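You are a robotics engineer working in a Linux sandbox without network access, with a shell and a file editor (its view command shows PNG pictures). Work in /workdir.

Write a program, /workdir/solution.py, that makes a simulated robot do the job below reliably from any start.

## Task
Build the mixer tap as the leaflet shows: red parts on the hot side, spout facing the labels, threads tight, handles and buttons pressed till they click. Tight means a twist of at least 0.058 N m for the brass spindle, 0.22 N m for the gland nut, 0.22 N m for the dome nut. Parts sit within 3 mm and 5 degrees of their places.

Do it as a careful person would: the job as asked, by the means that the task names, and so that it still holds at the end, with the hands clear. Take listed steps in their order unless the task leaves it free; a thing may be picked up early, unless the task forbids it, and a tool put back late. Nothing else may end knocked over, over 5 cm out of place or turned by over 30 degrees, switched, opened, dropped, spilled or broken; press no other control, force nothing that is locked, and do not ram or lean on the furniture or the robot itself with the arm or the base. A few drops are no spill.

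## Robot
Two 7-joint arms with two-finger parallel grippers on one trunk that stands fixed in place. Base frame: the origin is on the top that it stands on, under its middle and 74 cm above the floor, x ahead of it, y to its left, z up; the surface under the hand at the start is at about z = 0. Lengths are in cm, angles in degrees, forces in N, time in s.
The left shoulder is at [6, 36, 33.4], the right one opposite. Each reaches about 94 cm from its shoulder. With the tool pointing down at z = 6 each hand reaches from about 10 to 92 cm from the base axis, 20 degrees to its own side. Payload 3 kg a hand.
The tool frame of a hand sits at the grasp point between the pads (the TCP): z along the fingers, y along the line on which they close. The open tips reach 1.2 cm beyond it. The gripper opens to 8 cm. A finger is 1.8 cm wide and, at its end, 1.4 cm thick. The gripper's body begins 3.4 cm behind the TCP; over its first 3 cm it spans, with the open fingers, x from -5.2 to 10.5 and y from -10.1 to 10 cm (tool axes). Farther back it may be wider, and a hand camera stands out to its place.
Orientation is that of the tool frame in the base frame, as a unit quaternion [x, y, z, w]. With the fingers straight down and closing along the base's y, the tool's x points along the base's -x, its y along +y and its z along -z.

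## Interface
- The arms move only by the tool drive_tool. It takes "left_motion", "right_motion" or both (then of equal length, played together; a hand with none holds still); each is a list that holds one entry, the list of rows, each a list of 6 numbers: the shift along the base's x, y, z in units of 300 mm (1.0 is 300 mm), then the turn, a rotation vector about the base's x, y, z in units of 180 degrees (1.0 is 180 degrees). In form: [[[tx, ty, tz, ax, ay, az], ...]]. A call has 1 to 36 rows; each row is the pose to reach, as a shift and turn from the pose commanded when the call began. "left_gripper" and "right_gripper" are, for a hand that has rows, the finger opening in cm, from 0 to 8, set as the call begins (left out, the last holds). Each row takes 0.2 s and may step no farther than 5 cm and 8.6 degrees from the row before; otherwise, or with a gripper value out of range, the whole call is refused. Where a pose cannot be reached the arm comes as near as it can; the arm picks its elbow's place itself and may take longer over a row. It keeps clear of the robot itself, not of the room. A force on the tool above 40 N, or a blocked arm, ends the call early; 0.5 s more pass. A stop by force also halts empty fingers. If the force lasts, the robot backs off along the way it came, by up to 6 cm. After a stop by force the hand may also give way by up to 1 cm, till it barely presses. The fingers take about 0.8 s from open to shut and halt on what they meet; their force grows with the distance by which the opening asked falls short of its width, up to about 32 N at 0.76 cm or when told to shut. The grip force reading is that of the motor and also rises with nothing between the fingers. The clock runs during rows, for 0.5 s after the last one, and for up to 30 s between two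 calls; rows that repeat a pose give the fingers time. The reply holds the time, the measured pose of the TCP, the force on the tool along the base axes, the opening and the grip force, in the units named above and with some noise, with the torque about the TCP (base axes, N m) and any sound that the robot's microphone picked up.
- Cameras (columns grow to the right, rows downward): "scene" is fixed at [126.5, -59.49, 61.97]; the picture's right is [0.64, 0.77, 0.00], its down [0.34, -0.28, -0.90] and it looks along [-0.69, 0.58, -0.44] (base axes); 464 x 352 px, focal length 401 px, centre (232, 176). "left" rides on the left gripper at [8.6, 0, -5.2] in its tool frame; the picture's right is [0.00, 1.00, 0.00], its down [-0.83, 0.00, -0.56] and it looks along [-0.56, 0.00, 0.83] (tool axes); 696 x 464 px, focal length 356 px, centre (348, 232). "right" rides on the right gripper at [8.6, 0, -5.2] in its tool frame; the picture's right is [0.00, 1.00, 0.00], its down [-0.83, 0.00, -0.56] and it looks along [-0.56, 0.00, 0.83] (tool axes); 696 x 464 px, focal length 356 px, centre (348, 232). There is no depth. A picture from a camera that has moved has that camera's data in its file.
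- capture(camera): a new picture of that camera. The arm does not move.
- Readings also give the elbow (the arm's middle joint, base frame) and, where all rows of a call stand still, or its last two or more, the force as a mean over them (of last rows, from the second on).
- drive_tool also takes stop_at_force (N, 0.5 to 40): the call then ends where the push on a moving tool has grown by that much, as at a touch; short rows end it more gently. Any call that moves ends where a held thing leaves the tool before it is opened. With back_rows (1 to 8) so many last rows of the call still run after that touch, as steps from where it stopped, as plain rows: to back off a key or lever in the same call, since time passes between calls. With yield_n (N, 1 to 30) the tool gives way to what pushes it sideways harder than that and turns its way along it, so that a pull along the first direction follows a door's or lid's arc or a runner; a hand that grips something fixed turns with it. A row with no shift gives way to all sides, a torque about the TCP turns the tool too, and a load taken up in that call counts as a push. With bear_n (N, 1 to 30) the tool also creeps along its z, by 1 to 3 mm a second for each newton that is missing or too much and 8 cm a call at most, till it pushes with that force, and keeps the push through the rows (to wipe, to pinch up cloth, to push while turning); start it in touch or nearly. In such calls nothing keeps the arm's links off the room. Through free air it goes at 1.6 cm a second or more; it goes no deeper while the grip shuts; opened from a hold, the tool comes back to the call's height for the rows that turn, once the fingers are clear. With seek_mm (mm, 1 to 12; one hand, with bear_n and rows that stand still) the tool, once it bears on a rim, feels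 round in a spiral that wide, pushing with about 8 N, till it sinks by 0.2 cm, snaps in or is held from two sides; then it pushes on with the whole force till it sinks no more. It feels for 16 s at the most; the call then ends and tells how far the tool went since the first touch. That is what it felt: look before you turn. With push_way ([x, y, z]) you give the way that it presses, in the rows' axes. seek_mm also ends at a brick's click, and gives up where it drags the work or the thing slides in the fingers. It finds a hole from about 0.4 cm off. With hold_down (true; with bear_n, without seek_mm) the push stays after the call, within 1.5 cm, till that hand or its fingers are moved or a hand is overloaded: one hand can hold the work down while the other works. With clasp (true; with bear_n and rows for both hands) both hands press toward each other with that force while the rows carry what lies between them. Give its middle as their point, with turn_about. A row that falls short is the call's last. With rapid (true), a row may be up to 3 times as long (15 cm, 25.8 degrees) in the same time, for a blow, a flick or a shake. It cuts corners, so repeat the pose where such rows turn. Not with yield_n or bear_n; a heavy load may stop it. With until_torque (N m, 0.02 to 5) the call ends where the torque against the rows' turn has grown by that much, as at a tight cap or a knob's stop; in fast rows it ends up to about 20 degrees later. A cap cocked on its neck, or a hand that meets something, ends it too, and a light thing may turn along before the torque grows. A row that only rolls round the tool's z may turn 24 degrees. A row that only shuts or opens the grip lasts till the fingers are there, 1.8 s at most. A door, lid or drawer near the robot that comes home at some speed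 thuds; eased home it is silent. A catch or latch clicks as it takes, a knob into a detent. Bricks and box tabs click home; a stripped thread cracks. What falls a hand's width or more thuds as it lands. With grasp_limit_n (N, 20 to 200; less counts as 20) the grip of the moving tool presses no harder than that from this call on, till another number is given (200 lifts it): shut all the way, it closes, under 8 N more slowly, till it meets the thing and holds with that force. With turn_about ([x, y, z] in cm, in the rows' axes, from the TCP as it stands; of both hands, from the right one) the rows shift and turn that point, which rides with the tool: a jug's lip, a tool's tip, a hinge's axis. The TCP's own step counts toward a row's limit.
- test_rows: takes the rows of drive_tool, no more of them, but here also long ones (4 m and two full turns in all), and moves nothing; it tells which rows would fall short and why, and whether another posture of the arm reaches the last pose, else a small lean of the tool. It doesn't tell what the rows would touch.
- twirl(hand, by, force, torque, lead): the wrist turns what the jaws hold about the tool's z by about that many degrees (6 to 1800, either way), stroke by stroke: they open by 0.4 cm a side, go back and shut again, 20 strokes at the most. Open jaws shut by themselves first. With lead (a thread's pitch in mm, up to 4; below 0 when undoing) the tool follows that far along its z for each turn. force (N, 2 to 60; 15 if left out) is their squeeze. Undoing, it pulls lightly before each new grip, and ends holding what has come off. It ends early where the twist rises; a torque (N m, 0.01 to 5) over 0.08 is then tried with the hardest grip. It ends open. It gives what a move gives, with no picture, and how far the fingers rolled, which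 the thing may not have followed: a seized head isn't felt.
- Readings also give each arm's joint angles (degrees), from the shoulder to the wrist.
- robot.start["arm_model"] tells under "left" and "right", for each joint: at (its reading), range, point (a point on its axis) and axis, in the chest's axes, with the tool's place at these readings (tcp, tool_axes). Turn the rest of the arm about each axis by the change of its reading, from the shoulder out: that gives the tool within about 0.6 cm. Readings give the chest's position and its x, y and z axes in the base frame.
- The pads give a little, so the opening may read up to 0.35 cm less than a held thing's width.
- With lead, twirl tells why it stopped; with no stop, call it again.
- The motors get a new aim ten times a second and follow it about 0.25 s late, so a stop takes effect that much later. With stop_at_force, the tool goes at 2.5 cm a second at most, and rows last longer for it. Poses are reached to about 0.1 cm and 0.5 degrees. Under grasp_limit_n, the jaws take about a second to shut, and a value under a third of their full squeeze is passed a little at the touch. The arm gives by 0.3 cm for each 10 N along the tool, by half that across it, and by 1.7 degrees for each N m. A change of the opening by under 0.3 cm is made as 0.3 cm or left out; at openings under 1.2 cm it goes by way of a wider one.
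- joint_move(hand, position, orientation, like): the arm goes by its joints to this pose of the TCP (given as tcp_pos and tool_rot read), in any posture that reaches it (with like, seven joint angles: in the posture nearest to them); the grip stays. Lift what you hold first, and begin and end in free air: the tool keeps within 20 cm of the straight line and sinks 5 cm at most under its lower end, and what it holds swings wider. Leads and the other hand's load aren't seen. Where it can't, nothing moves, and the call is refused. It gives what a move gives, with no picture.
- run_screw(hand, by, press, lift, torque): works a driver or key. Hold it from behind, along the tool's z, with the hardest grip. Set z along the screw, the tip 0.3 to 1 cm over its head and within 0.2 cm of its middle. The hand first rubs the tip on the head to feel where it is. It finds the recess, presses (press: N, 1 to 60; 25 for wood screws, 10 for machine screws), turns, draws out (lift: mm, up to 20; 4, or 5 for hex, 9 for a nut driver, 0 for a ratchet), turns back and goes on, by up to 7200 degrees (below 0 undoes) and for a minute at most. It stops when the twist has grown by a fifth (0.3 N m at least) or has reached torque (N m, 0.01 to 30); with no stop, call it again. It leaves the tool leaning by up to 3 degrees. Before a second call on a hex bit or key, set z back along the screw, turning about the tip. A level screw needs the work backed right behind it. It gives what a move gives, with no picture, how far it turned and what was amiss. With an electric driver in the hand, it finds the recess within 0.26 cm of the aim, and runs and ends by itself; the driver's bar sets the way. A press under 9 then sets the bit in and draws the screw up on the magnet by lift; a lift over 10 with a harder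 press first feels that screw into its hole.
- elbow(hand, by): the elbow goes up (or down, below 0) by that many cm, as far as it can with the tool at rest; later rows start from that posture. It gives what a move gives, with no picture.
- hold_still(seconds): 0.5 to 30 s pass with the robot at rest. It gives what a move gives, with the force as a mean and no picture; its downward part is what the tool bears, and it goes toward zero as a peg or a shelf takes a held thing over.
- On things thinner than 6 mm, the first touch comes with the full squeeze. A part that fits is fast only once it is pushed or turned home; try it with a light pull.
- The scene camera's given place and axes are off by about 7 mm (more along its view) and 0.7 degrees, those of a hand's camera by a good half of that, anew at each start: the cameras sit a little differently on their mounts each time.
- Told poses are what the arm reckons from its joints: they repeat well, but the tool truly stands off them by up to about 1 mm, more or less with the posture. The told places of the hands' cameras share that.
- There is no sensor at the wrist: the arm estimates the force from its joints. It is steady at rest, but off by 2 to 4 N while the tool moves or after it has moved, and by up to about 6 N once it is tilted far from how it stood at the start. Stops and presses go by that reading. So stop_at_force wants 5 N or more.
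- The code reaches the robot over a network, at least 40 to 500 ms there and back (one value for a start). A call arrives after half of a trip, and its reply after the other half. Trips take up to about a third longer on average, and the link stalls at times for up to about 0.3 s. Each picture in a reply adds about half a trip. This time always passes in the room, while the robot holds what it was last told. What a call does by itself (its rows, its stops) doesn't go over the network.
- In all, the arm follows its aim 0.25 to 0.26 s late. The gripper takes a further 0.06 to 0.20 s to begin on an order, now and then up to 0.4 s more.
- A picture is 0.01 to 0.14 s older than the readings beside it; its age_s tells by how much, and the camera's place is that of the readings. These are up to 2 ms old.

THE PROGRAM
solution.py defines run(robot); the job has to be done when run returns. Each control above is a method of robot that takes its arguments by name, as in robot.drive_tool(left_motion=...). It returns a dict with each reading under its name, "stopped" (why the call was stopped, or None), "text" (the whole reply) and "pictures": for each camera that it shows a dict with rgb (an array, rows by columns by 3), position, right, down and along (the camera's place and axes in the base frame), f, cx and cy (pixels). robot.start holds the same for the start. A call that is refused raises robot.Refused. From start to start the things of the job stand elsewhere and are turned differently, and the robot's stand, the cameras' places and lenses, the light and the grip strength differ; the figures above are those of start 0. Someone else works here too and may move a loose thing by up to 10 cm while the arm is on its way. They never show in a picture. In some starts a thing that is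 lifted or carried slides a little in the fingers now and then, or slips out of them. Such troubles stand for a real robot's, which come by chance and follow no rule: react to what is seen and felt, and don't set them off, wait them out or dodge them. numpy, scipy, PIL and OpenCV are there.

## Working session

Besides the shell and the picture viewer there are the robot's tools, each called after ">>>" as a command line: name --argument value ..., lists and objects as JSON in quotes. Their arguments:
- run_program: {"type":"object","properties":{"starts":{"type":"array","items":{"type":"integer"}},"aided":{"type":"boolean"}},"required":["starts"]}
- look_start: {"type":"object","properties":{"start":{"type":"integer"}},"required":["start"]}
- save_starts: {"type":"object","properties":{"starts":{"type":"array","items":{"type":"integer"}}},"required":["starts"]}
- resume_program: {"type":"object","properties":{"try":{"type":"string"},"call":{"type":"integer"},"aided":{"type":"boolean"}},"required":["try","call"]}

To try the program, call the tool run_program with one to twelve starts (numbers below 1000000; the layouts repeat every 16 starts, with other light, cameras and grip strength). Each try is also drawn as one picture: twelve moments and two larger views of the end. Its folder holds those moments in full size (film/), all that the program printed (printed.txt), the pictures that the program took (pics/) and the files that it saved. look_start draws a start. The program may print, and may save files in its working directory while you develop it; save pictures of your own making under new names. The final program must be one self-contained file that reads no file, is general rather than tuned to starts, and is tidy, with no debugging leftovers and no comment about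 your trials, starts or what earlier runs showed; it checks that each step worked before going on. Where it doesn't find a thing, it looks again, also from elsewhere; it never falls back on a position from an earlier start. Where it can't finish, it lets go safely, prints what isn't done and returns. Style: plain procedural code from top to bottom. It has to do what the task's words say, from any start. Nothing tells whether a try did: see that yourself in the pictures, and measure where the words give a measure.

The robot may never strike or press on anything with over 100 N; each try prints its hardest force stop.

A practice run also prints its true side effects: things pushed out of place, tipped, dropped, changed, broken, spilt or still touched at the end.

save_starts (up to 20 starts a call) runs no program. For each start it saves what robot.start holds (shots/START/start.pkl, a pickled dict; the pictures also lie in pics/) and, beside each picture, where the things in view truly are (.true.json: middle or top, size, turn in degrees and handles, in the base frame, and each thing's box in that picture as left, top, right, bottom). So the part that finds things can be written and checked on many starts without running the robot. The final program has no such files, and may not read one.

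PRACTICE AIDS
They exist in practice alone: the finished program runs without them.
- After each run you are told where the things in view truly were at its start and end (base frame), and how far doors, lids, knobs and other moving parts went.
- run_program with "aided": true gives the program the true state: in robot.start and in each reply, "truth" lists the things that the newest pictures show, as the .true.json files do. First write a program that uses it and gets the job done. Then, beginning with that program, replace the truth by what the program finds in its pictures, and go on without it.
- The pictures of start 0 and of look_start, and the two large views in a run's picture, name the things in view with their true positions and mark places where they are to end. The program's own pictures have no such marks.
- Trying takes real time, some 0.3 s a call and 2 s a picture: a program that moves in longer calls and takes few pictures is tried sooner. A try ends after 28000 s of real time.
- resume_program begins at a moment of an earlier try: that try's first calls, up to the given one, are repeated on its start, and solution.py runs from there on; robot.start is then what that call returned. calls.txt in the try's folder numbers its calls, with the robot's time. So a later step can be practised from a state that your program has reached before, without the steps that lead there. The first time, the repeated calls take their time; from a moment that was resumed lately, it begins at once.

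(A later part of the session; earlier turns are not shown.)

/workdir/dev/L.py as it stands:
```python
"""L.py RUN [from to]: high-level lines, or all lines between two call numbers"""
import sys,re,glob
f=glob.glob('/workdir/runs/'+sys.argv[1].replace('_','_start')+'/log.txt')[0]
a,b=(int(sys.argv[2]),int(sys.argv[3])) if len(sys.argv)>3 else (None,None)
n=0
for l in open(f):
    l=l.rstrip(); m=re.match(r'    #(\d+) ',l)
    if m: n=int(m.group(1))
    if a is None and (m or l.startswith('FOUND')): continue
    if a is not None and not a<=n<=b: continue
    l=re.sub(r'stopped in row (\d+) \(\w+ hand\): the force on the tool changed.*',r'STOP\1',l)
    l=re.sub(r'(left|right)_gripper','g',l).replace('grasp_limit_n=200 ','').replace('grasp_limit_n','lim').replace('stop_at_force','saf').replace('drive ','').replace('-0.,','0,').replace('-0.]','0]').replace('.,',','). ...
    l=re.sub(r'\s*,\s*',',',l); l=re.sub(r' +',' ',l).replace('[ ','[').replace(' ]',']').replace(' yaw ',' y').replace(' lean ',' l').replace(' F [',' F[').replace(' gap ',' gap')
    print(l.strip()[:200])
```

```bash
cd /workdir; cat src/e_clear.py src/g_handle.py
```

```text
# ---------------------------------------------------------------- keeping clear

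def block(xs, ys, zs):
    """Points that fill a box."""
    spans = [np.linspace(a, b, int(abs(b - a) / 1.4) + 2) for a, b in (xs, ys, zs)]
    return np.stack(np.meshgrid(*spans), -1).reshape(-1, 3)


def hand_points(opening):
    """The fingers, palm, camera and wrist in the tool frame, all but the fingertips a little oversize."""
    finger = np.vstack([block((-0.9, 0.9), (0, 1.4), (-0.9, TIP)), block((-1, 1), (0.4, 2.9), (-3.4, -2.6))])
    finger = finger + [0, opening / 2, 0]
    return np.vstack([finger, finger * [1, -1, 1], block((-2.1, 2.1), (-10.2, 10.2), (-3.2, -3.1)),
                      block((7.4, 10.6), (-1.5, 1.5), (-4.1, -4.0)), block((-5.3, 7.4), (-1.6, 1.6), (-4.8, -4.7)),
                      ring(6, -9, np.arange(0, 360, 20)), ring(9, -18, np.arange(0, 360, 20))])


def bulk(part):
    """Points on the part's outside, in the frame that its pose is given in."""
    corners = np.array(KINDS[part["kind"]]["outline"])
    points = [ring(r, h, np.arange(0, 360, 30)) for r, h in corners]
    if part["kind"] == "spout":
        points += [block((u, u + 1), (-0.8, 0.8), (0.7 + u / 5.7, 2.3 + u / 5.7)) for u in range(2, 12)]
        points += [block((12, 14.6), (-1, 1), (0.7, 4.2))]
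    return np.vstack(points) @ part["R"].T + part["p"]


def pieces_of(part):
    """The part's bulk in convex pieces."""
    points = bulk(part)
    if part["kind"] != "spout":
        return [points]
    reach = (points - part["p"]) @ part["R"][:, 0]
    return [points[(reach > a) & (reach < b)] for a, b in ((-2, 1.9), (1.9, 3.1), (2.9, 7.1), (6.9, 12.1), (11.9, 15))]


def uprights():
    """Points on the two bosses and the post of the tap, and on the pegs of the mat."""
    pins = [(*SITES[site][:2], radius, top, COLLAR)
            for site, radius, top in (("hot", 1.4, RIM), ("cold", 1.4, RIM), ("post", 1.1, POST))]
    return [np.vstack([ring(radius, z, np.arange(0, 360, 30)) for z in (foot, top)]) + on_body("right", (x, y, 0))
            for x, y, radius, top, foot in pins + [(*peg, MAT) for peg in PEGS]]


def cells(points):
    """Where points lie on a map of the table, 4 cells to the cm."""
    return np.int32(np.round((points[..., :2] - [0, -80]) * 4))


def stamp(chart, points):
    layer = cv2.fillConvexPoly(np.zeros_like(chart), cv2.convexHull(cells(points)), float(points[:, 2].max()))
    np.maximum(chart, layer, out=chart)


def height_at(chart, points):
    x, y = np.moveaxis(cells(points), -1, 0)
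    return chart[np.clip(y, 0, chart.shape[0] - 1), np.clip(x, 0, chart.shape[1] - 1)]


def fixture_map():
    """How high the mat, the board with its rails and the tap's bar with its collars stand."""
    chart = np.zeros((640, 400), np.float32)
    p, R = body["right"][0] * [1, 1, 0], turn(UP, heading(body["right"][1][:, 0]))
    tops = [block(xs, ys, (top, top)) for xs, ys, top in (
        ((-11, 21), (-38, 38), MAT), ((-6, 6), (-5.6, 5.6), BOARD), ((-4.9, 4.9), (-14.8, 14.8), BOARD),
        ((-2.3, 2.3), (-12.3, 12.3), BAR), PAD)]
    for top in tops + [ring(1.9, COLLAR, np.arange(0, 360, 30)) + site for site in SITES.values()]:
        stamp(chart, top @ R.T + p)
    return chart


def leaflet_map():
    ahead, beside, _ = np.moveaxis((level_plane(TABLE) - leaflet["foot"]) @ leaflet["R"], -1, 0)
    return np.float32(np.clip((0.5 - ahead) * 2.1, 0, 28) * (abs(beside) < 22))


def obstacle_map(*skip):
    """How high everything stands, but for the parts to skip and those in the hands."""
    chart = fixture_map()
    standing = [part for part in parts if id(part) not in map(id, skip) and part["state"] not in SIDE]
    for piece in uprights() + [piece for part in standing for piece in pieces_of(part)]:
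        stamp(chart, piece)
    for radius, tops in ((0.4, bumps), (0.8, stands)):
        for top in tops:
            stamp(chart, ring(radius, 0, np.arange(0, 360, 60)) + top)
    return np.maximum(chart, leaflet_map())


def widened(chart, margin):
    return cv2.dilate(chart, cv2.getStructuringElement(cv2.MORPH_ELLIPSE, (int(8 * margin) + 1,) * 2))


def intrusion(chart, points, poses):
    """For each pose, how deep the points would reach into what stands on the map."""
    placed = points @ np.array([R.T for _, R in poses]) + np.array([p for p, _ in poses])[:, None]
    return (height_at(chart, placed) - placed[..., 2]).max(1)


def crowding(chart, points, poses):
    """A cost for each pose: 0 with room to spare, over 10 where it would touch something."""
    return sum(weight * np.clip(intrusion(widened(chart, margin), points, poses) * 5, 0, 1)
               for margin, weight in ((0, 20), (0.25, 5), (0.5, 2), (1, 1), (1.75, 0.5)))


def strain(hand, p, R):
    """A cost that grows as the pose nears the limits of the arm."""
    reach = np.linalg.norm((p - 21 * R[:, 2])[:2] - SHOULDER * [1, SIDE[hand]])
    twist = abs(wrist_angle(hand, p, R) - WRIST_MIDDLE)
    return 4 * max(0, reach - 75.5) + max(0, 27 - reach) + max(0, twist - 145) / 2


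def held(hand):
    return next((part for part in parts if part["state"] == hand), None)


def forget(part):
    parts[:] = [other for other in parts if other is not part]


def travel(robot, hand, p, R, grip=None):
    """Goes to a pose over whatever is in the way, no higher than it has to, and gently into a narrow place."""
    part = held(hand)
    points = np.vstack([hand_points(max(gap(hand), grip or 0))] + ([bulk(part)] if part else []))
    chart = obstacle_map()
    narrow = intrusion(widened(chart, 0.5), points, [(p, R)])[0] > -0.4
    chart = widened(chart, 1.75)
    for _ in range(4):
        p0, R0 = aim[hand]
        for height in np.arange(min(p0[2], p[2]), 40):
            start, end = (p0 + UP * max(0, height - p0[2]), R0), (p + UP * max(0, height - p[2]), R)
            if intrusion(chart, points, [start] + path(hand, start, end, 1.5)).max() < -1.2:
                break
        goals = [start] * 2 * int(height > p0[2]) + [end] * 2 * int(height > p[2]) + [end if narrow else (p, R)]
        if play(robot, {hand: route(hand, goals, 3.5 if part else 4.8)}, {hand: grip}):
            if not narrow or advance(robot, hand, p, step=0.5) < 0.4:
                return
        if "left the tool" not in str(now["stopped"]):
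            break
        check_grip(hand)
    raise Trouble("the %s hand did not get to its place" % hand)


def park(robot, hand):
    """Takes the hand out of the other one's way, and raises its elbow if that has sunk to one side."""
    p, shoulder = np.array([46.0, 47 * SIDE[hand], 30]), SHOULDER * [1, SIDE[hand]]
    if np.linalg.norm(aim[hand][0] - p) > 2:
        travel(robot, hand, p, down())
        sideways = turn(UP, heading(p[:2] - shoulder))[:2, 1]
        if abs((now[hand + "_elbow"][:2] - shoulder) @ sideways) > 8:
            note(robot.elbow(hand=hand, by=30))


def free_place(hand, lean):
    """The pose that puts the held part on the mat, on this hand's side and as far from other things as may be."""
    chart, load = obstacle_map(), bulk(held(hand))
    chart[chart < MAT] = BOARD
    room = np.minimum(cv2.distanceTransform(np.uint8(chart < 1.5), cv2.DIST_L2, 5) / 4,
                      cv2.distanceTransform(np.uint8(chart < 5), cv2.DIST_L2, 5) / 4 - 7)
    places = np.array([on_body(hand, (x, y * SIDE[hand], MAT)) for x in range(-5, 14) for y in range(18, 35)])
    points, poses, costs = np.vstack([load, hand_points(gap(hand))]), [], []
    for yaw in (0, 90, -90, 180):
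        R = down(yaw, lean)
        ways = [(p - UP * (points @ R[2]).min(), R) for p in places]
        costs += list(crowding(obstacle_map(), points, [(p + UP * 0.1, R) for p, _ in ways]) + abs(yaw) / 90
                      + [strain(hand, *way) - height_at(room, way[0] + load @ R.T).min() for way in ways])
        poses += ways
    return poses[np.argmin(costs)]


# ---------------------------------------------------------------- handling parts

def grasps(hand, part):
    """Ways to take the part, as (cost, p, R, width, what to do next): fit it, pass it on, or shift it elsewhere."""
    kind, spec = part["kind"], KINDS[part["kind"]]
    foot, axis, across = part["p"], part["R"][:, 2], 2 * spec["radius"]
    ground = RIM if part["state"] == "felt" and spec["width"] < 3 else height_at(fixture_map(), middle(part))
    tilt, ways = angle(axis, UP), []
    yaws = [(abs(yaw) / 120, yaw) for yaw in range(-180, 180, 15)]
    if kind == "spout":
        yaws = [(cost, heading(part["R"][:, 0]) + off * SIDE[hand]) for cost, off in ((0, -90), (4, 90))]
    if tilt < 42:
        p = foot + axis * max(spec["grip"], ground + TIP + 0.05 - foot[2])
        then = "fit" if tilt < 10 and part["state"] == "loose" else "shift"
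        for cost, yaw in yaws:
            ways.append((cost, p, swing(UP, axis) @ down(yaw), spec["width"], then))
            ways.append((cost + 9, p + axis * 0.2, swing(UP, axis) @ down(yaw, 20), spec["width"], "shift"))
    elif tilt > 138:
        p = foot + axis * min(0.3, max(spec["height"] - 1.75, -0.5))
        ways = [(cost, p, swing(UP, -axis) @ down(yaw), across, "pass") for cost, yaw in yaws]
    else:
        slim = spec["height"] > 3 * spec["radius"]
        holds = [(share, spin) for share in (0.13, 0.05, 0.25, 0.45, 0.7, 0.85) for spin in (0, 180) if slim]
        holds += [(1, 0), (1, 180)] if kind == "spout" else [(0.5, spin) for spin in range(0, 360, 30)]
        for (share, spin), lean, rise in itertools.product(holds, (-20, 0, 20), (0, 0.95)):
            p, R = foot + axis * spec["height"] * share + UP * rise, down(heading(axis) + spin, lean)
            p[2] = max(p[2], ground + 0.1 + TIP * -R[2, 2] + 0.9 * abs(R[2, 0]))
            ready = slim and not spin and not rise and spec["height"] * share < spec["grip"] - 2.4
            cost = abs(share - 0.13) * 3 + abs(lean) / 15 + 9 * (not ready) if slim else lean / 15 + 6 * (not spin)
            cost += 8 * bool(spin % 180) + 4 * bool(spin % 90) + 6 * rise
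            width = round(abs(turn(UP, spin)[0, :2]) @ [across, spec["height"]], 2)
            ways.append((cost, p, R, width, "pass" if ready else "shift"))
    return ways


def best_grasp(hand, part, *without):
    ways, chart = grasps(hand, part), obstacle_map(part, *without)
    costs = np.array([cost + strain(hand, p, R) + np.linalg.norm(p[:2] - SHOULDER * [1, SIDE[hand]]) / 10
                      for cost, p, R, _, _ in ways])
    for width in {way[3] for way in ways}:
        points, alike = hand_points(width + 1.1), [k for k, way in enumerate(ways) if way[3] == width]
        costs[alike] += np.maximum(*(crowding(chart, points, [(ways[k][1] - ways[k][2][:, 2] * back, ways[k][2])
                                                              for k in alike]) for back in (0, 3)))
    return (costs.min(), *ways[costs.argmin()][1:])


def hindrance(part):
    """The loose part that leaves the fingers no room beside this one, if there is such a one."""
    def cost(*without):
        return min(best_grasp(hand, part, *without)[0] for hand in SIDE)
    if cost() < 26:
        return None
    near = [other for other in parts if other is not part and other["state"] == "loose"
            and "perch" not in KINDS[other["kind"]] and np.linalg.norm(bulk(other) - middle(part), axis=1).min() < 7]
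    return min((other for other in near if cost(other) < cost() - 12), key=cost, default=None)


def seize(robot, hand, part, foot, R):
    """Shuts the jaws on the part at this pose and notes how it sits in the hand; False if they find nothing."""
    spec, opening = KINDS[part["kind"]], gap(hand)
    width = jaws(robot, hand, 0, spec["squeeze"])
    if not 0.2 < width < opening - 0.3:
        return False
    p, R = (foot - tcp(hand)) @ tool(hand), tool(hand).T @ R
    centre = (p + R[:, 2] * spec["height"] / 2) * [1, 0, 1]
    if abs(R[1, 2]) < 0.7:
        R = swing(R[:, 2], R[:, 2] * [1, 0, 1]) @ R
    part.update(state=hand, width=width, p=centre - R[:, 2] * spec["height"] / 2, R=R)
    return True


def let_go(robot, hand):
    """Opens the jaws a little; the part stays where it is."""
    part, width = held(hand), gap(hand)
    if part:
        part.update(state="loose", p=tcp(hand) + tool(hand) @ part["p"], R=tool(hand) @ part["R"])
        if is_squashed(hand, part):
            width = jaws(robot, hand, KINDS[part["kind"]]["width"] + 0.2)
    jaws(robot, hand, width + 1.2)


def is_squashed(hand, part):
    spec = KINDS[part["kind"]]
    return "squashed" in spec and spec["squashed"] - 0.5 < gap(hand) < spec["width"] - 0.2


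def check_grip(hand):
    part = held(hand)
    if part and abs(gap(hand) - part["width"]) > min(0.45, part["width"] / 2) and not is_squashed(hand, part):
        raise Trouble("the %s slipped in the fingers" % part["kind"])


def centre(robot, hand, part, p, R):
    """Shuts the jaws once across the way they will take the part, if there is room: that puts it right under p."""
    opening = KINDS[part["kind"]]["width"] + 1.6
    poses = [(p, turn(UP, spin) @ R) for spin in (-90, 90, -70, 70, -110, 110)]
    costs = crowding(obstacle_map(part), hand_points(opening), poses) + [strain(hand, *pose) for pose in poses]
    costs += [0, 0, 2, 2, 2, 2]
    if costs.min() < 10:
        travel(robot, hand, p + UP * 3, poses[costs.argmin()][1], opening)
        if advance(robot, hand, p, step=0.5) < 0.7:
            jaws(robot, hand, 0, 20)
            jaws(robot, hand, opening)
        shift(robot, hand, UP * 3, step=1.5)


def pick(robot, hand, part):
    """Takes the part up; tells what to do with it next."""
    spec, foot, axis = KINDS[part["kind"]], part["p"], part["R"][:, 2]
    raised = foot[2] - height_at(fixture_map(), foot)
    perched = axis[2] > 0.9 and abs(raised - spec.get("perch", np.inf)) < 0.4
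    if perched:
        foot[2] += spec["perch"] - raised
    _, p, R, width, then = best_grasp(hand, part)
    to_ground = 0.3 * (spec["height"] < 1 and raised < 0.4 and axis[2] > 0.9)
    if part["kind"] == "dome nut" and then == "fit":
        centre(robot, hand, part, p, R)  # it mirrors the mat, so pictures place it poorly
    travel(robot, hand, p - R[:, 2] * 3, R, width + 1.1)
    if advance(robot, hand, p + R[:, 2] * to_ground, step=0.4) > 0.7 + to_ground:
        bumps.extend(tcp(hand) + R @ [0, side * (gap(hand) / 2 + 0.7), TIP] for side in (1, -1))
        raise Trouble("the fingers met something beside the %s" % part["kind"])
    if now["stopped"] and not to_ground:
        shift(robot, hand, -R[:, 2] * 0.08)
    if not seize(robot, hand, part, foot, part["R"]):
        part["state"] = "loose"
        raise Trouble("the jaws missed the %s" % part["kind"])
    if then == "fit" and abs(gap(hand) - width) > 0.35 and not is_squashed(hand, part):
        raise Trouble("the %s sits badly in the jaws" % part["kind"])
    if not lift(robot, hand, (axis if then == "fit" else UP) * 2.4, 18 if "squashed" in spec else 10):
        let_go(robot, hand)
        raise Trouble("the %s did not come free" % part["kind"])
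    if perched:
        stands.append(foot + UP * 1.2)
    check_grip(hand)
    if perched and is_squashed(hand, part):
        part["p"][2] = TIP
    return then


def set_down(robot, hand):
    """Puts the held part on a free place of the mat: upright if the hand can lean that far, else as it may rest."""
    part = held(hand)
    tilts = {lean: angle(down(0, lean) @ part["R"][:, 2], UP) for lean in range(-20, 51, 5)}
    lean = min(tilts, key=tilts.get)
    if tilts[lean] > 35:
        lean = min(tilts, key=lambda lean: min(abs(tilts[lean] - 95), 180 - tilts[lean]) + abs(lean) / 2)
    place, R = free_place(hand, lean)
    travel(robot, hand, place + UP * 2, R)
    advance(robot, hand, place - UP * 0.3)
    let_go(robot, hand)
    shift(robot, hand, UP * 4)
    if tilts[lean] <= 35:
        part["R"] = swing(part["R"][:, 2], UP) @ part["R"]
    part["p"][2] = MAT + depth_below(part["kind"], part["R"])


def hand_over(robot, giver):
    """Passes a part that is held by its side or foot to the other hand, which takes it by its top."""
    part, taker, side = held(giver), OTHER[giver], SIDE[giver]
    spec = KINDS[part["kind"]]
    by_foot = part["R"][2, 2] > 0.7
    G = down(-90 * side, -90 if by_foot else -45)
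    G = swing(G @ part["R"][:, 2], [0, -side, 0 if by_foot else 1]) @ G
    T = down(90 * side, -90) @ turn(UP, -90 * side) if by_foot else down(90 * side, -45)
    travel(robot, giver, np.array([57.0, 3 * side, 33 if by_foot else 27]), G)
    check_grip(giver)
    foot, R = tcp(giver) + tool(giver) @ part["p"], tool(giver) @ part["R"]
    p, T = foot + R[:, 2] * spec["grip"], swing(T[:, 2], -R[:, 2]) @ T
    travel(robot, taker, p + R[:, 2] * 12, T, spec["width"] + 1.6)
    move(robot, taker, p + R[:, 2] * 3)
    taken = advance(robot, taker, p, step=0.4, force=8) < 0.4 and seize(robot, taker, part, foot, R)
    loser = giver if taken else taker
    jaws(robot, loser, 2 * spec["radius"] + 1.5)
    shift(robot, loser, -aim[loser][1][:, 2] * 10, step=2.5)
    park(robot, loser)
    if not taken:
        raise Trouble("the other hand missed the %s" % part["kind"])
    check_grip(taker)
    return taker


def take(robot, part):
    """Takes the part up with the handier hand, after a close look; gives that hand and what to do next."""
    choices = {hand: best_grasp(hand, part) for hand in SIDE}
    hand = min(SIDE, key=lambda hand: choices[hand][0])
    park(robot, OTHER[hand])
    if part["state"] == "loose" and not locate(robot, hand, part, heading(-choices[hand][2][:, 0])):
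        forget(part)
        blanks.extend(pieces_of(part))
        search(robot, part["kind"])
        return hand, "look"
    if best_grasp(OTHER[hand], part)[0] < best_grasp(hand, part)[0] - 8:
        return hand, "look"
    return hand, pick(robot, hand, part)


def fetch(robot, kind, site):
    """Gets a part of this kind into a hand, held by its top; gives that hand."""
    place = on_body("right", SITES[site])
    for _ in range(7):
        if not loose(kind):
            search(robot, kind)
        part = min(loose(kind), key=lambda part: np.linalg.norm(part["p"] - place))
        neighbour = hindrance(part)
        hand, then = take(robot, neighbour or part)
        if then in ("fit", "pass") and not neighbour:
            return hand if then == "fit" else hand_over(robot, hand)
        if held(hand):
            set_down(robot, hand)
    raise Trouble("no %s could be taken up" % kind)


def free_hands(robot):
    """After a mishap: puts down what a hand still holds, and lifts both hands clear."""
    for hand in SIDE:
        resync(hand)
        part = held(hand)
        if part and jaws(robot, hand, 0, KINDS[part["kind"]]["squeeze"]) < 0.25:
            let_go(robot, hand)
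            if not site_under(part):  # what slips out right over a site may have fallen into place
                forget(part)
        if held(hand) and lift(robot, hand, UP * 2.4):
            part["width"] = gap(hand)
            park(robot, OTHER[hand])
            set_down(robot, hand)
        elif held(hand) or aim[hand][0][2] < 18:
            let_go(robot, hand)
            shift(robot, hand, -aim[hand][1][:, 2] * 4, step=1)
```

```bash
cd /workdir; cat src/c_vision.py; cat dev/t15.py; cat dev/wrap.py
```

```text
# ---------------------------------------------------------------- shapes

def solid(outline, origin=(0, 0, 0), frame=np.eye(3), rims=True):
    """A solid of revolution, with the points on its rims and faces that pictures are compared at."""
    corners = np.array(outline, float)
    sides = np.roll(corners, -1, 0) - corners
    normals = unit(sides[:, ::-1] * [-1, 1])
    rim, face = [np.zeros((0, 13))], []
    for (r, h), side, normal, before in zip(corners, sides, normals, np.roll(normals, 1, 0)):
        if rims and r > 0 and before[0] * normal[1] - before[1] * normal[0] < 0:
            a = np.linspace(0, 360, int(60 * r), endpoint=False)
            rim.append(np.c_[ring(r, h, a), ring(1, 0, a + 90), ring(*normal, a), ring(*before, a),
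                             np.full(len(a), normal @ before < 0.85)])
        a = np.arange(0, 360, 30)
        middle = (r, h) + side / 2
        face.append(np.c_[ring(*middle, a), ring(*normal, a) * middle[0] * np.linalg.norm(side)])
    section = cv2.fillPoly(np.zeros((600, 150), np.uint8), [np.int32(np.round(corners * 50))], 1)
    section = cv2.erode(section, np.ones((3, 3)))
    section[[0, -1]] = 0
    return dict(corners=corners, sides=sides, rim=np.vstack(rim), face=np.vstack(face), section=section,
                origin=np.array(origin, float), frame=frame)


def ring(r, h, degrees):
    a = np.radians(degrees)
    return np.c_[r * np.cos(a), r * np.sin(a), h + 0 * a]


def unhidden(piece, points, eye):
    rays = points[:, None] + unit(eye - points)[:, None] * np.arange(0.08, 4.5, 0.08)[:, None]
    r = np.minimum(np.hypot(rays[..., 0], rays[..., 1]) * 50 + 0.5, 149).astype(int)
    return ~piece["section"][np.clip(rays[..., 2] * 50 + 0.5, 0, 599).astype(int), r].any(1)


def contour(shape, eye):
    """Points and tangents of the edges that show from the eye, in the shape's own frame."""
    found = []
    for piece in shape:
        e = (eye - piece["origin"]) @ piece["frame"]
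        rim = piece["rim"]
        rays = e - rim[:, :3]
        grazing = (rays * rim[:, 6:9]).sum(1) * (rays * rim[:, 9:12]).sum(1) < 0
        rows = [rim[grazing | (rim[:, 12] > 0), :6]]
        for (r, h), (dr, dh) in zip(piece["corners"], piece["sides"]):
            cosine = (r + dr / dh * (e[2] - h)) / np.hypot(e[0], e[1]) if dh < -0.25 else 1
            if abs(cosine) < 1:
                s = np.arange(0.05, -dh, 0.1) / -dh
                for sign in (1, -1):
                    a = heading(e) + sign * np.degrees(np.arccos(cosine)) + 0 * s
                    rows.append(np.c_[ring(r + dr * s, h + dh * s, a), unit(ring(dr, dh, a))])
        rows = np.vstack(rows)
        rows = rows[unhidden(piece, rows[:, :3], e)]
        found.append(np.c_[rows[:, :3] @ piece["frame"].T + piece["origin"], rows[:, 3:] @ piece["frame"].T])
    found = np.vstack(found)
    return found[:, :3], found[:, 3:]


def surface(shape, eye):
    """Points on the shape's faces that show from the eye, with their apparent areas."""
    found = []
    for piece in shape:
        e, face = (eye - piece["origin"]) @ piece["frame"], piece["face"]
        area = (unit(e - face[:, :3]) * face[:, 3:]).sum(1)
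        keep = (area > 0) & unhidden(piece, face[:, :3], e)
        found.append(np.c_[face[keep, :3] @ piece["frame"].T + piece["origin"], area[keep]])
    found = np.vstack(found)
    return found[:, :3], found[:, 3]


def add_shapes():
    for kind in KINDS.values():
        kind["shape"] = [solid(kind["outline"])]
        kind["radius"], kind["height"] = np.max(kind["outline"], 0)
    tube = [(0, 8.8)] + [(0.77, h) for h in np.linspace(8.8, 0, 5)] + [(0, 0)]
    outlet = [(0.8, 1.35), (1.05, 1.35), (1.05, 0), (0.8, 0)]
    KINDS["spout"]["shape"] += [solid(tube, (2.4, 0, 1.72), turn([0, 1, 0], 80), False), solid(outlet, (13.5, 0, 0.7))]


def body_shape():
    bore = [(1.05, 1.3), (1.36, 1.3), (1.36, 0), (1.05, 0)]
    post = [(0, 5.1), (0.69, 5.1), (0.69, 3.85), (1.08, 3.85), (1.08, 0), (0, 0)]
    return [solid(bore, SITES[site] + UP * 6.5) for site in ("hot", "cold")] + [solid(post, UP * 5.6)]


# ---------------------------------------------------------------- pictures

def edge_map(rgb, blur):
    """The direction of the edge at each pixel, as a double angle, with a length of up to 1."""
    soft = cv2.GaussianBlur(rgb, (0, 0), blur)
    light = cv2.GaussianBlur(rgb.mean(2), (0, 0), 4 * blur)[..., None] + 25
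    gx, gy = (cv2.Sobel(soft, cv2.CV_32F, *d, scale=blur / 8) / light for d in ((1, 0), (0, 1)))
    xx, xy, yy = (gx * gx).sum(2), (gx * gy).sum(2), (gy * gy).sum(2)
    return np.dstack([xx - yy, 2 * xy]) / (xx + yy + 0.06 ** 2)[..., None]


def colour_map(rgb):
    """The index in COLOURS of each pixel."""
    hue, saturation, value = cv2.split(cv2.cvtColor(cv2.GaussianBlur(rgb, (0, 0), 0.8), cv2.COLOR_RGB2HSV))
    around = cv2.blur(value, (71, 71))
    green = (hue > 80) & (hue < 190) & (saturation > 0.1)
    glaring = (abs(hue - 57) < 11) & (saturation > 0.2) & (value > 1.1 * around)
    tests = [(abs(wrap(hue + 4)) < 13) & (saturation > 0.35) & (value > 30),
             (abs(hue - 217) < 22) & (saturation > 0.35) & (value > 30),
             (abs(hue - 45) < 13) & (saturation > 0.55) & (value > 0.4 * around) | glaring,
             (value < 0.45 * around) & ~(green & (saturation > 0.3) & (value > 20)),
             (saturation < 0.3) & ~green | (abs(hue - 47) < 13) & (saturation < 0.45)]
    return np.select(tests, [1, 2, 3, 4, 5]).astype(np.uint8)


def paint(view):
    """Sets the view's balanced colours; a channel that the camera has clipped counts as the brightest."""
    rgb = np.float32(view["raw"] * tints[view["hand"]])
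    rgb = np.where(view["raw"] > 250, rgb.max(2, keepdims=True), rgb)
    view.update(rgb=rgb, colours=colour_map(rgb))


def balance(views):
    """Measures a camera's colour cast on the strip of mat before the tap, and takes it out."""
    seen = []
    for view in views:
        pixels = project(view, grid(6, 0.5, [MAT]) * [1, 5, 1] + [64, -6, 0])[None]
        seen.append(sample(view["raw"], pixels)[sample(view["free"], pixels) > 0] + 1.0)
    seen = np.vstack(seen)
    tints[views[0]["hand"]] = MAT_COLOUR / np.median(seen / seen[:, 1:2], 0)
    for view in views:
        paint(view)


def view_of(hand, picture, distance):
    """Prepares a picture of things that lie about that far from the camera."""
    axes = Rotation.from_matrix(np.c_[picture["right"], picture["down"], picture["along"]]).as_matrix()
    R, rgb = axes @ MOUNT_AXES.T, np.float32(picture["rgb"])
    view = dict(hand=hand, p=tcp(hand), R=R, f=picture["f"], raw=np.uint8(picture["rgb"]),
                centre=np.array([picture["cx"], picture["cy"]]) - 0.5, free=np.zeros(rgb.shape[:2], np.uint8),
                edges=edge_map(rgb, 1.0), broad=edge_map(rgb, 0.12 * picture["f"] / distance))
    paint(view)
    view["free"][3:-3, 3:-3] = 1
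    for side in (1, -1):
        finger = np.array([(x, side * (gap(hand) / 2 + y), z) for x in (-1.0, 1.0)
                           for y, z in ((-0.05, 1.3), (1.5, 1.3), (-0.05, -1), (0.4, -3.4), (3, -3.4))])
        cv2.fillConvexPoly(view["free"], cv2.convexHull(np.int32(project(view, finger @ R.T + view["p"]))), 0)
    return view


def look(robot, hand, distance):
    return view_of(hand, robot.capture(camera=hand)["pictures"][hand], distance)


def eye_of(view):
    return view["p"] + view["R"] @ (MOUNT + mounts[view["hand"]][3:])


def project(view, points):
    roll = Rotation.from_rotvec(mounts[view["hand"]][:3], degrees=True).as_matrix()
    q = (points - eye_of(view)) @ (view["R"] @ MOUNT_AXES @ roll)
    return q[..., :2] / np.maximum(q[..., 2:], 0.5) * view["f"] + view["centre"]


def sample(image, pixels):
    mode = cv2.INTER_NEAREST if image.dtype == np.uint8 else cv2.INTER_LINEAR
    return cv2.remap(image, np.float32(pixels), None, mode)


def seen_contour(view, shape, p, R, thin=1):
    """The contour's points in the shape's frame, their pixels and the normals there."""
    points, tangents = (a[::thin] for a in contour(shape, (eye_of(view) - p) @ R))
    pixels = project(view, points @ R.T + p)
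    along = unit(project(view, (points + 0.01 * tangents) @ R.T + p) - pixels)
    return points, pixels, along[:, ::-1] * [1, -1]


def showing(views, p, count=4):
    """The views that show this place best."""
    views = [v for v in views if sample(v["free"], project(v, p[None, None]))[0, 0]]
    return sorted(views, key=lambda v: np.linalg.norm(project(v, p) - v["centre"]))[:count]


# ---------------------------------------------------------------- matching shapes to pictures

def doubled(directions):
    """The directions at twice their angle, as in an edge map: opposite ones become the same."""
    x, y = directions.T
    return np.c_[x * x - y * y, 2 * x * y]


def match(views, shape, colour, p, R, shifts=None):
    """How well edges and colour agree with the shape at this pose (0 to 1 each), or at each shift from it."""
    edges, thin = ("edges", 1) if shifts is None else ("broad", 3)
    shifts = np.zeros((1, 3)) if shifts is None else shifts
    sums = np.zeros((4, len(shifts)))
    for view in views:
        points, _, normals = seen_contour(view, shape, p, R, thin)
        pixels = project(view, points @ R.T + p + shifts[:, None])
        free = sample(view["free"], pixels)
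        sums[0] += (np.einsum("snk,nk->sn", sample(view[edges], pixels), doubled(normals)) * free).mean(1)
        sums[1] += free.mean(1)
        if colour:
            points, area = surface(shape, (eye_of(view) - p) @ R)
            pixels = project(view, points @ R.T + p + shifts[:, None])
            weight = sample(view["free"], pixels) * area / area.sum()
            sums[2] += (weight * (sample(view["colours"], pixels) == COLOURS.index(colour))).sum(1)
            sums[3] += weight.sum(1)
    hidden = 0.4 * (len(views) - sums[1])
    return (sums[0] + 0.15 * hidden) / (sums[1] + hidden), sums[2] / np.maximum(sums[3], 0.6)


def crosswise(views, shape, p, R):
    """How well the edges agree with the shape across their main direction: about 0 on a mere straight line."""
    agreeing = expected = 0
    for view in views:
        _, pixels, normals = seen_contour(view, shape, p, R)
        free, ways = sample(view["free"], pixels[None])[0], doubled(normals)
        agreement = (sample(view["edges"], pixels[None])[0] * ways).sum(1) * free
        weights = (1 - ways @ unit(np.maximum(agreement, 0) @ ways)) / 2 * free
        agreeing += agreement @ weights
        expected += weights.sum()
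    return agreeing / max(expected, 12 * len(views))


def grid(reach, pitch, heights):
    steps = np.arange(-reach, reach + 0.01, pitch)
    return np.stack(np.meshgrid(steps, steps, heights), -1).reshape(-1, 3)


def nearest_edges(view, pixels, normals, reach):
    """The edge found within reach pixels along each normal, and how clear it is."""
    steps = np.arange(-reach - 1, reach + 1.01, 0.5)
    line = sample(view["rgb"], pixels[:, None] + normals[:, None] * steps[:, None])
    slope = np.linalg.norm(line[:, 2:] - line[:, :-2], axis=2) / (line.mean((1, 2))[:, None] + 25)
    slope = cv2.GaussianBlur(slope, (5, 1), 1.0)
    before, here, after, steps = slope[:, :-2], slope[:, 1:-1], slope[:, 2:], steps[2:-2]
    merit = (here >= before) * (here > after) * np.minimum(here, 0.4) * np.exp(-1.5 * (steps / reach) ** 2)
    best = np.arange(len(pixels)), merit.argmax(1)
    bend = np.minimum(before - 2 * here + after, -1e-6)
    offset = steps[best[1]] + 0.25 * np.clip((before - after) / bend, -1, 1)[best]
    clear = np.clip((here[best] - 0.04) / 0.15, 0, 1) * (merit[best] > 0) * sample(view["free"], pixels[None])[0]
    return pixels + normals * offset[:, None], clear


def fit(views, shape, p, R, doubt, pivot, reaches=(6, 4, 3, 2), axes=np.eye(3)):
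    """Moves a pose till its contours lie on the edges in the views.

    doubt: how far it may shift along and turn about the axes; six more numbers free the camera's mount too.
    """
    doubt = np.array(doubt, float)
    hand = views[0]["hand"]
    mount = mounts[hand].copy()

    def pose(x):
        x = x * doubt
        if len(x) > 6:
            mounts[hand] = mount + x[6:]
        spin = Rotation.from_rotvec(axes @ x[3:6], degrees=True).as_matrix()
        return pivot + spin @ (p - pivot) + axes @ x[:3], spin @ R

    def misfit(x, marks):
        q, Q = pose(x)
        gaps = [clear * ((project(view, points @ Q.T + q) - edge) * normals).sum(1)
                for view, points, normals, edge, clear in marks]
        return np.concatenate(gaps + [x])

    x = np.zeros(len(doubt))
    for reach in reaches:
        marks = []
        for view in views:
            points, pixels, normals = seen_contour(view, shape, *pose(x))
            marks.append((view, points, normals, *nearest_edges(view, pixels, normals, reach)))
        x = least_squares(misfit, x, args=(marks,), loss="cauchy", f_scale=reach / 4, max_nfev=8).x
    return pose(x)


"""t15.py run:n:kind ... : why a part is missed in a sweep"""
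exec(open('dev/off.py').read())
tiles=[]
for a in sys.argv[1:]:
    r,n,kind=a.split(":"); n=int(n); S=SV(r,n); T=alltruth(r,n); spec=KINDS[kind]
    if n==1: state(r,[k for k in meta(r) if meta(r)[k]["parts"]][0]); parts[:]=[p for p in parts if nearest_truth(T,p)[0]<1.5 and not (p["kind"]==kind and p["p"][0]>69)]
    q=[q for q in T if NAME[q['name']]==kind and not any(p['kind']==kind and np.linalg.norm(tmid(p)-q['centre'])<1.5 for p in parts)][0]; c=np.array(q['centre'])
    x, y, _ = np.moveaxis((level_plane(0) - body["right"][0]) @ body["right"][1], -1, 0)
    area = (abs(x - 4) < 24) & (abs(y) < 50) & (leaflet_map() < 3)
    mask_out(S, uprights() + [piece for part in parts for piece in pieces_of(part)])
    sp=spots(S,spec['colour'],0.9,fixture_map()+1.3,24,area); d=[np.linalg.norm((s-c)[:2]) for s in sp]; k=int(np.argmin(d))
    print(a,c,q['tilt'],'spot',k,'of',len(sp),'d %.1f'%d[k]); chart=obstacle_map(); best=None
    for tier,att in enumerate(attitudes(kind)):
        p=try_spot(S,chart,kind,sp[k] if d[k]<3 else c,*att); e,col=match(showing(S,sp[k] if d[k]<3 else c,3),spec['shape'],spec['colour'],p['p'],p['R'])
        print('   tier',tier,'sc %.2f e %.2f col %.2f tilt %.0f'%(p['score'],e[0],col[0],angle(p['R'][:,2],UP)),tmid(p)-c)
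        if best is None or p['score']>best['score']: best=p
    tiles+=[draw(v,[(spec['shape'],best['p'],best['R'])],c,half=36) for v in showing(S,c,3)]
sheet(tiles,6)


# ================= development wrapper (not part of the program)
import time as _time, pickle as _pickle, traceback as _tb, functools as _ft
_CAP = [3000, 900]; _L = []; _M = dict(n=0, truth={}, views=[], depth=0)
_NAME = {'swivel spout':'spout','fluted handle':'handle','gland nut':'gland nut','spout seal':'seal','dome nut':'dome nut','brass spindle':'spindle','red jumper valve':'red valve','black jumper valve':'black valve','brass washer':'washer','cone packing':'packing','red index button':'red button','blue index button':'blue button'}
def _log(*a):
    _L.append(' '.join(x if isinstance(x, str) else np.array2string(np.asarray(x, float), precision=2, suppress_small=True, separator=',', max_line_width=999) for x in a))
def _save():
    open('log.txt', 'w').write('\n'.join(_L) + '\n'); _pickle.dump(_M['views'], open('views.pkl', 'wb'))
class _Robot:
    def __init__(s, r): s.r = r; s.start = r.start; s.Refused = r.Refused
    def __getattr__(s, name):
        def call(**kw):
            if now.get('t', 0) > _CAP[0] or _time.process_time() > _CAP[1]: raise KeyboardInterrupt('dev cap')
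            r = getattr(s.r, name)(**kw); _M['n'] += 1
            t = r.get('truth')
            if t: _M['truth'] = t['things'] if isinstance(t, dict) else t
            if name != 'capture':
                hs = [h for h in SIDE if h + '_motion' in kw or kw.get('hand') == h]
                opts = ' '.join('%s=%s' % (k, round(v, 3) if isinstance(v, float) else v) for k, v in kw.items() if 'motion' not in k and k != 'hand')
                extra = ' | '.join(l[:130] for l in r['text'].split('\n') if not l.startswith(('t:', 'left_', 'right_', 'chest', 'left joints', 'right joints', 'stops so far')))
                h = hs[0] if hs else 'left'
                R = Rotation.from_quat(r[h + '_tool_rot']).as_matrix()
                _log('    #%d t%.0f' % (_M['n'], r['t']), name[:5], '+'.join(x[0] for x in hs), opts, r[h + '_tcp_pos'], 'yaw %.0f lean %.0f' % (heading(-(swing(R[:, 2], -UP) @ R)[:, 0]), angle(R[:, 2], -UP)), 'F', np.round(r[h + '_force']), 'gap %.2f' % r[h + '_finger_gap'], 'E%.0f' % ((np.array(r[h + '_elbow'][:2]) - SHOULDER * [1, SIDE[h]]) @ turn(UP, heading(np.array(r[h + '_tcp_pos'][:2]) - SHOULDER * [1, SIDE[h]]))[:2, 1]), extra)
            return r
        return call
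def _true(kind, c):
    d = [(np.linalg.norm(np.subtract(q['centre'], c)), q) for q in _M['truth'] if _NAME.get(q['name']) == kind and 'centre' in q]
    if not d: return ''
    q = min(d, key=lambda x: x[0])[1]
    return 'TRUE-mine %s tilt %s' % (np.round(np.subtract(q['centre'], c), 2).tolist(), q.get('tilt'))
def _desc(part):
    p, R = part['p'], part['R']
    if part['state'] in SIDE: p, R = tcp(part['state']) + tool(part['state']) @ p, tool(part['state']) @ R
    c = p + R @ ([6.4, 0, 1.6] if part['kind'] == 'spout' else [0, 0, KINDS[part['kind']]['height'] / 2])
    return '%s %s tilt %.0f hd %.0f sc %.2f %s' % (part['kind'], np.round(p, 2).tolist(), angle(R[:, 2], UP), heading(R[:, 0 if part['kind'] == 'spout' else 2]), part['score'], _true(part['kind'], c))
def _wrap(name, after):
    f = globals()[name]
    @_ft.wraps(f)
    def g(*a, **k):
        try: r = f(*a, **k)
        except Trouble as e:
            if name in ('fit_part', 'aim_spout', 'check_spout', 'free_hands', 'get_bearings'): _log('!! TROUBLE', name, str(e)); _M.setdefault('tr', []).append('#%d %s' % (_M['n'], e)); _save()
            raise
        after(r, *a, **k); return r
    globals()[name] = g
def _copy(): return [dict(p) for p in parts]
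_wrap('look', lambda r, robot, hand, d: _M['views'].append(dict(n=_M['n'], hand=hand, d=d, gap=gap(hand), tcp=tcp(hand), mounts=dict(mounts), body=dict(body), leaflet=dict(leaflet), parts=_copy(), truth=_M['truth'])))
_wrap('calibrate', lambda r, hand, *a: _log('CAL', hand, str(r), body[hand][0], Rotation.from_matrix(body[hand][1]).as_rotvec(degrees=True), mounts[hand]))
_wrap('find_leaflet', lambda r, *a: _log('LEAFLET', str(r), leaflet['foot'], heading(leaflet['R'][:, 0])))
_wrap('find_parts', lambda r, *a: [_log('FOUND', _desc(p).split(' TRUE')[0]) for p in parts if p['state'] == 'loose'] + [_log('SCORES', ' '.join('%s%.2f' % (p['kind'][:3], p['score']) for p in parts if p['state'] == 'loose'), 'MISSING', str([k for k in KINDS if missing(k)]), 'cpu %.0f' % _time.process_time())])
_wrap('locate', lambda r, robot, hand, part, yaw: _log('  LOCATE #%d' % _M['n'], str(r), _desc(part)))
def _inhand(r, robot, hand, *a):
    import sys
    if held(hand) and sys._getframe(2).f_code.co_name in ('insert', 'hand_over'):
        look(robot, hand, 11); _log('  INHAND #%d' % _M['n'], 0, held(hand)['p'], held(hand)['R'][:, 2], _desc(held(hand)))
_wrap('travel', _inhand)
_wrap('pick', lambda r, robot, hand, part: _log('  PICK', hand, r, 'cost %.0f' % _M['cost'], 'gap %.2f' % gap(hand), part['p'], part['R'][:, 2]))
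_wrap('insert', lambda r, robot, hand, site: _log('  IN', held(hand)['kind'], 'foot %.2f' % foot_height(hand)) if held(hand) else _log('  RELEASED'))
_wrap('feel_top', lambda r, robot, hand, part, site, **k: _log('  FEEL', part['kind'], hand, '%.2f' % r))
_wrap('fit_part', lambda r, robot, kind, site: (_log('DONE', kind, site, 't%.0f #%d cpu %.0f' % (now['t'], _M['n'], _time.process_time())), _save()))
_wrap('spout_heading', lambda r, robot, hand: _log('SPOUT #%d %.2f' % (_M['n'], r), str([(q['centre'], q['yaw']) for q in _M['truth'] if q['name'] == 'swivel spout'])))
_wrap('hindrance', lambda r, part: r and _log('  HINDRANCE', r['kind'], 'for', part['kind']))
_wrap('set_down', lambda r, robot, hand: _log('  SETDOWN #%d' % _M['n'], tcp(hand)))
_wrap('best_grasp', lambda r, hand, part, *a: _M.update(cost=r[0]))
_wrap('settle', lambda r, robot, hand, p: _log('  SETTLE', (tcp(hand) - p) @ tool(hand)))
_wrap('touch_post', lambda r, robot, hand: _log('TOUCH', hand, str(r), body[hand][0]))
_wrap('feel_seal', lambda r, robot, hand, part: _log('  FEEL sealfoot', hand, '%.2f' % r))
_wrap('check_spout', lambda r, robot: None)
_run = run
def run(robot):
    t0 = _time.time()
    try: _run(_Robot(robot))
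    except KeyboardInterrupt: print('dev cap')
    except Exception: _log(_tb.format_exc()); print(_tb.format_exc()[-600:])
    print('troubles', len(_M.get('tr', [])), _M.get('tr', [])[:3])
    print('end t%.0f calls %d cpu %.0f real %.0f fitted %d' % (now['t'], _M['n'], _time.process_time(), _time.time() - t0, sum(p['state'] == 'fitted' for p in parts)))
    _save()
```

```bash
cd /workdir; python dev/L.py 034_97 440 515 | cut -c1-230
```

```text
#440 t1110 l [50.43,-0.89,15.78] y-90 l0 F[-2,-1,-2] gap3.49 E-16
#441 t1114 l saf=6 [50.53,-0.85,10.79] y-90 l0 F[-2,0,-2] gap3.49 E-17
#442 t1116 l saf=6 [50.5,-0.89,10.23] y-90 l0 F[-2,0,0] gap3.49 E-17 STOP3
#443 t1117 l saf=6 [50.51,-0.88,10.23] y-90 l0 F[-3,-1,3] gap3.49 E-17
IN spout foot 6.10
#444 t1119 l saf=15 [50.5,-0.89,10.22] y-90 l0 F[-3,0,1] gap3.49 E-17 STOP6
#445 t1120 l g=4.69 [50.55,-0.79,10.22] y-90 l0 F[-2,0,0] gap4.69 E-17
#446 t1120 l [50.48,-0.84,13.13] y-90 l0 F[-2,-2,-2] gap4.69 E-16
#447 t1122 l g=2.4 [50.56,-0.93,13.13] y-90 l0 F[-2,-1,-2] gap2.39 E-16
#448 t1123 l g=2.4 [50.56,-0.93,13.14] y-90 l0 F[-2,-1,-2] gap2.39 E-16
#449 t1125 l saf=6 [50.6,-0.9,11.23] y-90 l0 F[0,0,0] gap2.39 E-16 STOP7
#450 t1126 l saf=6 [50.48,-0.88,11.16] y-90 l0 F[0,0,2] gap2.39 E-16 STOP2
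#451 t1127 l saf=6 [50.52,-0.91,11.23] y-90 l0 F[-1,0,0] gap2.39 E-16 STOP2
FEEL spout left 0.05
#452 t1128 l [50.46,-0.9,13.16] y-90 l0 F[0,-1,-1] gap2.39 E-16
DONE spout post t1128 #452 cpu 106
#453 t1131 l g=8.0 [59.19,-0.95,21.1] y180 l0 F[-1,-1,-1] gap7.95 E-11
#455 t1134 l g=8.0 [55.41,2.76,21.11] y-90 l0 F[-2,-1,-1] gap7.95 E-15
SPOUT #456 -0.81 [([56.9,-1.0,8.2],89.0)]
#457 t1138 l g=3.0 [58.52,-1.,12.24] y-1 l0 F[-1,0,0] gap3.02 E-19
#458 t1140 l saf=6 [58.53,-0.98,9.18] y-1 l0 F[-1,0,0] gap3.02 E-19
#459 t1142 l lim=20 g=0.0 [58.54,-0.99,9.19] y-1 l0 F[-1,0,0] gap1.67 E-19
#460 t1143 l saf=12 [58.54,-0.81,9.22] y1 l0 F[-1,2,-1] gap1.67 E-19
#461 t1144 l g=2.87 [58.54,-0.79,9.22] y1 l0 F[0,0,-1] gap2.86 E-19
#462 t1145 l [58.54,-0.77,12.21] y1 l0 F[-1,-1,-2] gap2.86 E-19
#463 t1150 l g=8.0 [59.04,-0.98,19.96] y-156 l0 F[-1,-1,-1] gap7.99 E-12
#464 t1151 l g=8.0 [59.14,-1.03,21.16] y180 l0 F[-1,0,-1] gap7.99 E-10
#466 t1154 l g=8.0 [55.38,2.68,21.18] y-90 l0 F[-1,-1,-1] gap7.99 E-15
SPOUT #467 1.11 [([56.9,-0.9,8.2],91.0)]
#468 t1158 l g=8.0 [69.7,37.09,10.75] y-90 l0 F[0,-1,0] gap7.99 E-16
#470 t1161 l g=8.0 [68.79,36.22,10.76] y0 l0 F[0,0,0] gap7.99 E-20
LOCATE #471 True dome nut [69.75,36.24,0.94] tilt 3 hd 143 sc 0.86 T-m [0.09,-0.17,-0.04] tilt 0
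#472 t1166 l g=5.1 [69.61,36.3,5.29] y-90 l3 F[-1,0,-1] gap5.10 E-16
#473 t1168 l saf=6 [69.71,36.27,2.3] y-90 l3 F[-1,0,-2] gap5.10 E-16
#474 t1169 l lim=20 g=0.0 [69.63,36.3,2.27] y-90 l3 F[-1,0,-1] gap3.54 E-16
#475 t1170 l g=5.1 [69.64,36.3,2.27] y-90 l3 F[0,0,-1] gap5.14 E-16
#476 t1171 l [69.71,36.22,5.26] y-90 l3 F[0,0,-2] gap5.14 E-15
#477 t1175 l g=4.6 [69.57,36.4,5.3] y0 l3 F[-1,0,0] gap4.63 E-19
#478 t1177 l saf=6 [69.68,36.34,2.26] y0 l3 F[-1,0,-1] gap4.63 E-19
#479 t1179 l g=0.0 [69.68,36.35,2.27] y0 l3 F[-1,0,-1] gap3.51 E-19
#480 t1180 l saf=10 [69.57,36.42,4.61] y0 l3 F[0,0,-2] gap3.51 E-19
PICK left fit cost 6 gap3.51 [-0.01,0.,1.33] [0,0,-1]
#481 t1185 l [50.53,-0.9,13.45] y-0 l0 F[-2,0,-1] gap3.51 E-20
INHAND #482 0. [-0.01,0.,1.33] [0,0,-1] dome nut [50.54,-0.9,12.12] tilt 0 hd 33 sc 0.86 T-m [-0.14,-0.1,-0.02] tilt 3
#483 t1186 l [50.5,-0.92,12.95] y-0 l0 F[-2,0,-2] gap3.51 E-20
#484 t1187 l saf=6 [50.51,-0.89,12.22] y0 l0 F[-4,0,-2] gap3.47 E-20 STOP5
#485 t1188 l saf=6 [50.52,-0.87,12.13] y-0 l0 F[-2,-1,0] gap3.47 E-20 STOP3
IN dome nut foot 10.77
#486 t1208 twirl l force=30 by=400 torque=0.26 lead=1.5 [50.44,-0.87,11.91] y140 l0 F[-2,-1,-1] gap5.38 E-10 rolled 400.0 | strokes: 3
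#487 t1248 twirl l force=30 by=400 torque=0.26 lead=1.5 [50.49,-0.82,11.65] y-80 l1 F[-1,-1,-2] gap5.39 E-19 rolled 400.0 | strokes: 4
#488 t1279 twirl l force=30 by=400 torque=0.26 lead=1.5 [50.48,-0.85,11.42] y-121 l1 F[-1,0,-1] gap5.39 E-17 rolled 400.0 | strokes: 4
#489 t1310 twirl l force=30 by=400 torque=0.26 lead=1.5 [50.46,-0.89,11.18] y-160 l1 F[-2,0,-1] gap5.39 E-15 rolled 400.0 | strokes: 4
#490 t1346 twirl l force=30 by=400 torque=0.26 lead=1.5 [50.48,-0.87,11.09] y-71 l1 F[-1,0,-1] gap5.38 E-19 rolled 234.0 | strokes: 4 | TORQUE
#491 t1362 twirl l force=30 by=60 torque=0.32 [50.47,-0.88,11.08] y-133 l1 F[-1,-1,-1] gap5.46 E-16 rolled 60.0 | strokes: 2
#492 t1363 l g=6.66 [50.47,-0.88,11.07] y-133 l1 F[-1,-1,-1] gap6.66 E-16
#493 t1364 l [50.51,-0.86,15.19] y-133 l1 F[-1,-1,-1] gap6.66 E-16
#494 t1366 l g=0.0 [50.58,-0.95,15.19] y-133 l0 F[0,0,0] gap0.00 E-16
#495 t1366 l g=0.0 [50.58,-0.94,15.19] y-133 l0 F[0,0,0] gap0.00 E-16
#496 t1368 l saf=6 [50.52,-0.9,13.17] y-133 l0 F[0,-1,-1] gap0.00 E-16 STOP7
#497 t1370 l saf=6 [50.51,-0.9,13.17] y-133 l0 F[-1,0,0] gap0.00 E-16 STOP2
FEEL dome nut left 0.04
#498 t1371 l [50.5,-0.88,15.14] y-133 l0 F[0,0,-1] gap0.00 E-16
DONE dome nut post t1371 #498 cpu 109
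#499 t1372 l g=8.0 [59.16,-0.8,21.11] y180 l0 F[-1,1,-1] gap7.97 E-12
#501 t1376 l g=8.0 [55.42,2.93,21.12] y-90 l0 F[-2,0,-1] gap7.97 E-18
SPOUT #502 -74.90 [([52.2,-7.2,8.3],15.0)]
#503 t1379 l [50.56,-0.94,16.] y-0 l0 F[-1,-1,0] gap7.97 E-23
#504 t1380 l [50.53,-0.95,16.29] y-0 l0 F[-1,-2,-1] gap7.97 E-23
#505 t1381 l g=4.7 [50.53,-0.96,16.28] y-0 l0 F[-1,-2,-1] gap4.68 E-23
#506 t1384 l saf=10 [50.53,-0.96,11.27] y-0 l0 F[0,0,0] gap4.68 E-23
#507 t1392 twirl l force=30 by=-90 [50.51,-0.86,11.31] y90 l0 F[-1,0,-2] gap5.45 E-24 rolled -90.0 | strokes: 2
#508 t1393 l g=4.7 [50.51,-0.86,11.3] y90 l0 F[-1,0,-2] gap4.75 E-24
#509 t1394 l [50.45,-0.91,14.33] y90 l0 F[-2,-1,-1] gap4.75 E-23
#510 t1398 l g=8.0 [48.42,-3.88,21.1] y-30 l0 F[-1,0,0] gap7.99 E-17
#512 t1401 l g=8.0 [53.58,-2.59,21.19] y-120 l0 F[-1,0,-2] gap7.99 E-12
SPOUT #513 -72.89 [([52.4,-7.1,8.3],18.0)]
#514 t1404 l g=3.0 [52.93,-8.61,15.23] y-73 l0 F[-1,1,0] gap3.00 E-15
#515 t1406 l saf=6 [52.89,-8.62,12.16] y-73 l0 F[-1,1,0] gap3.00 E-15
```

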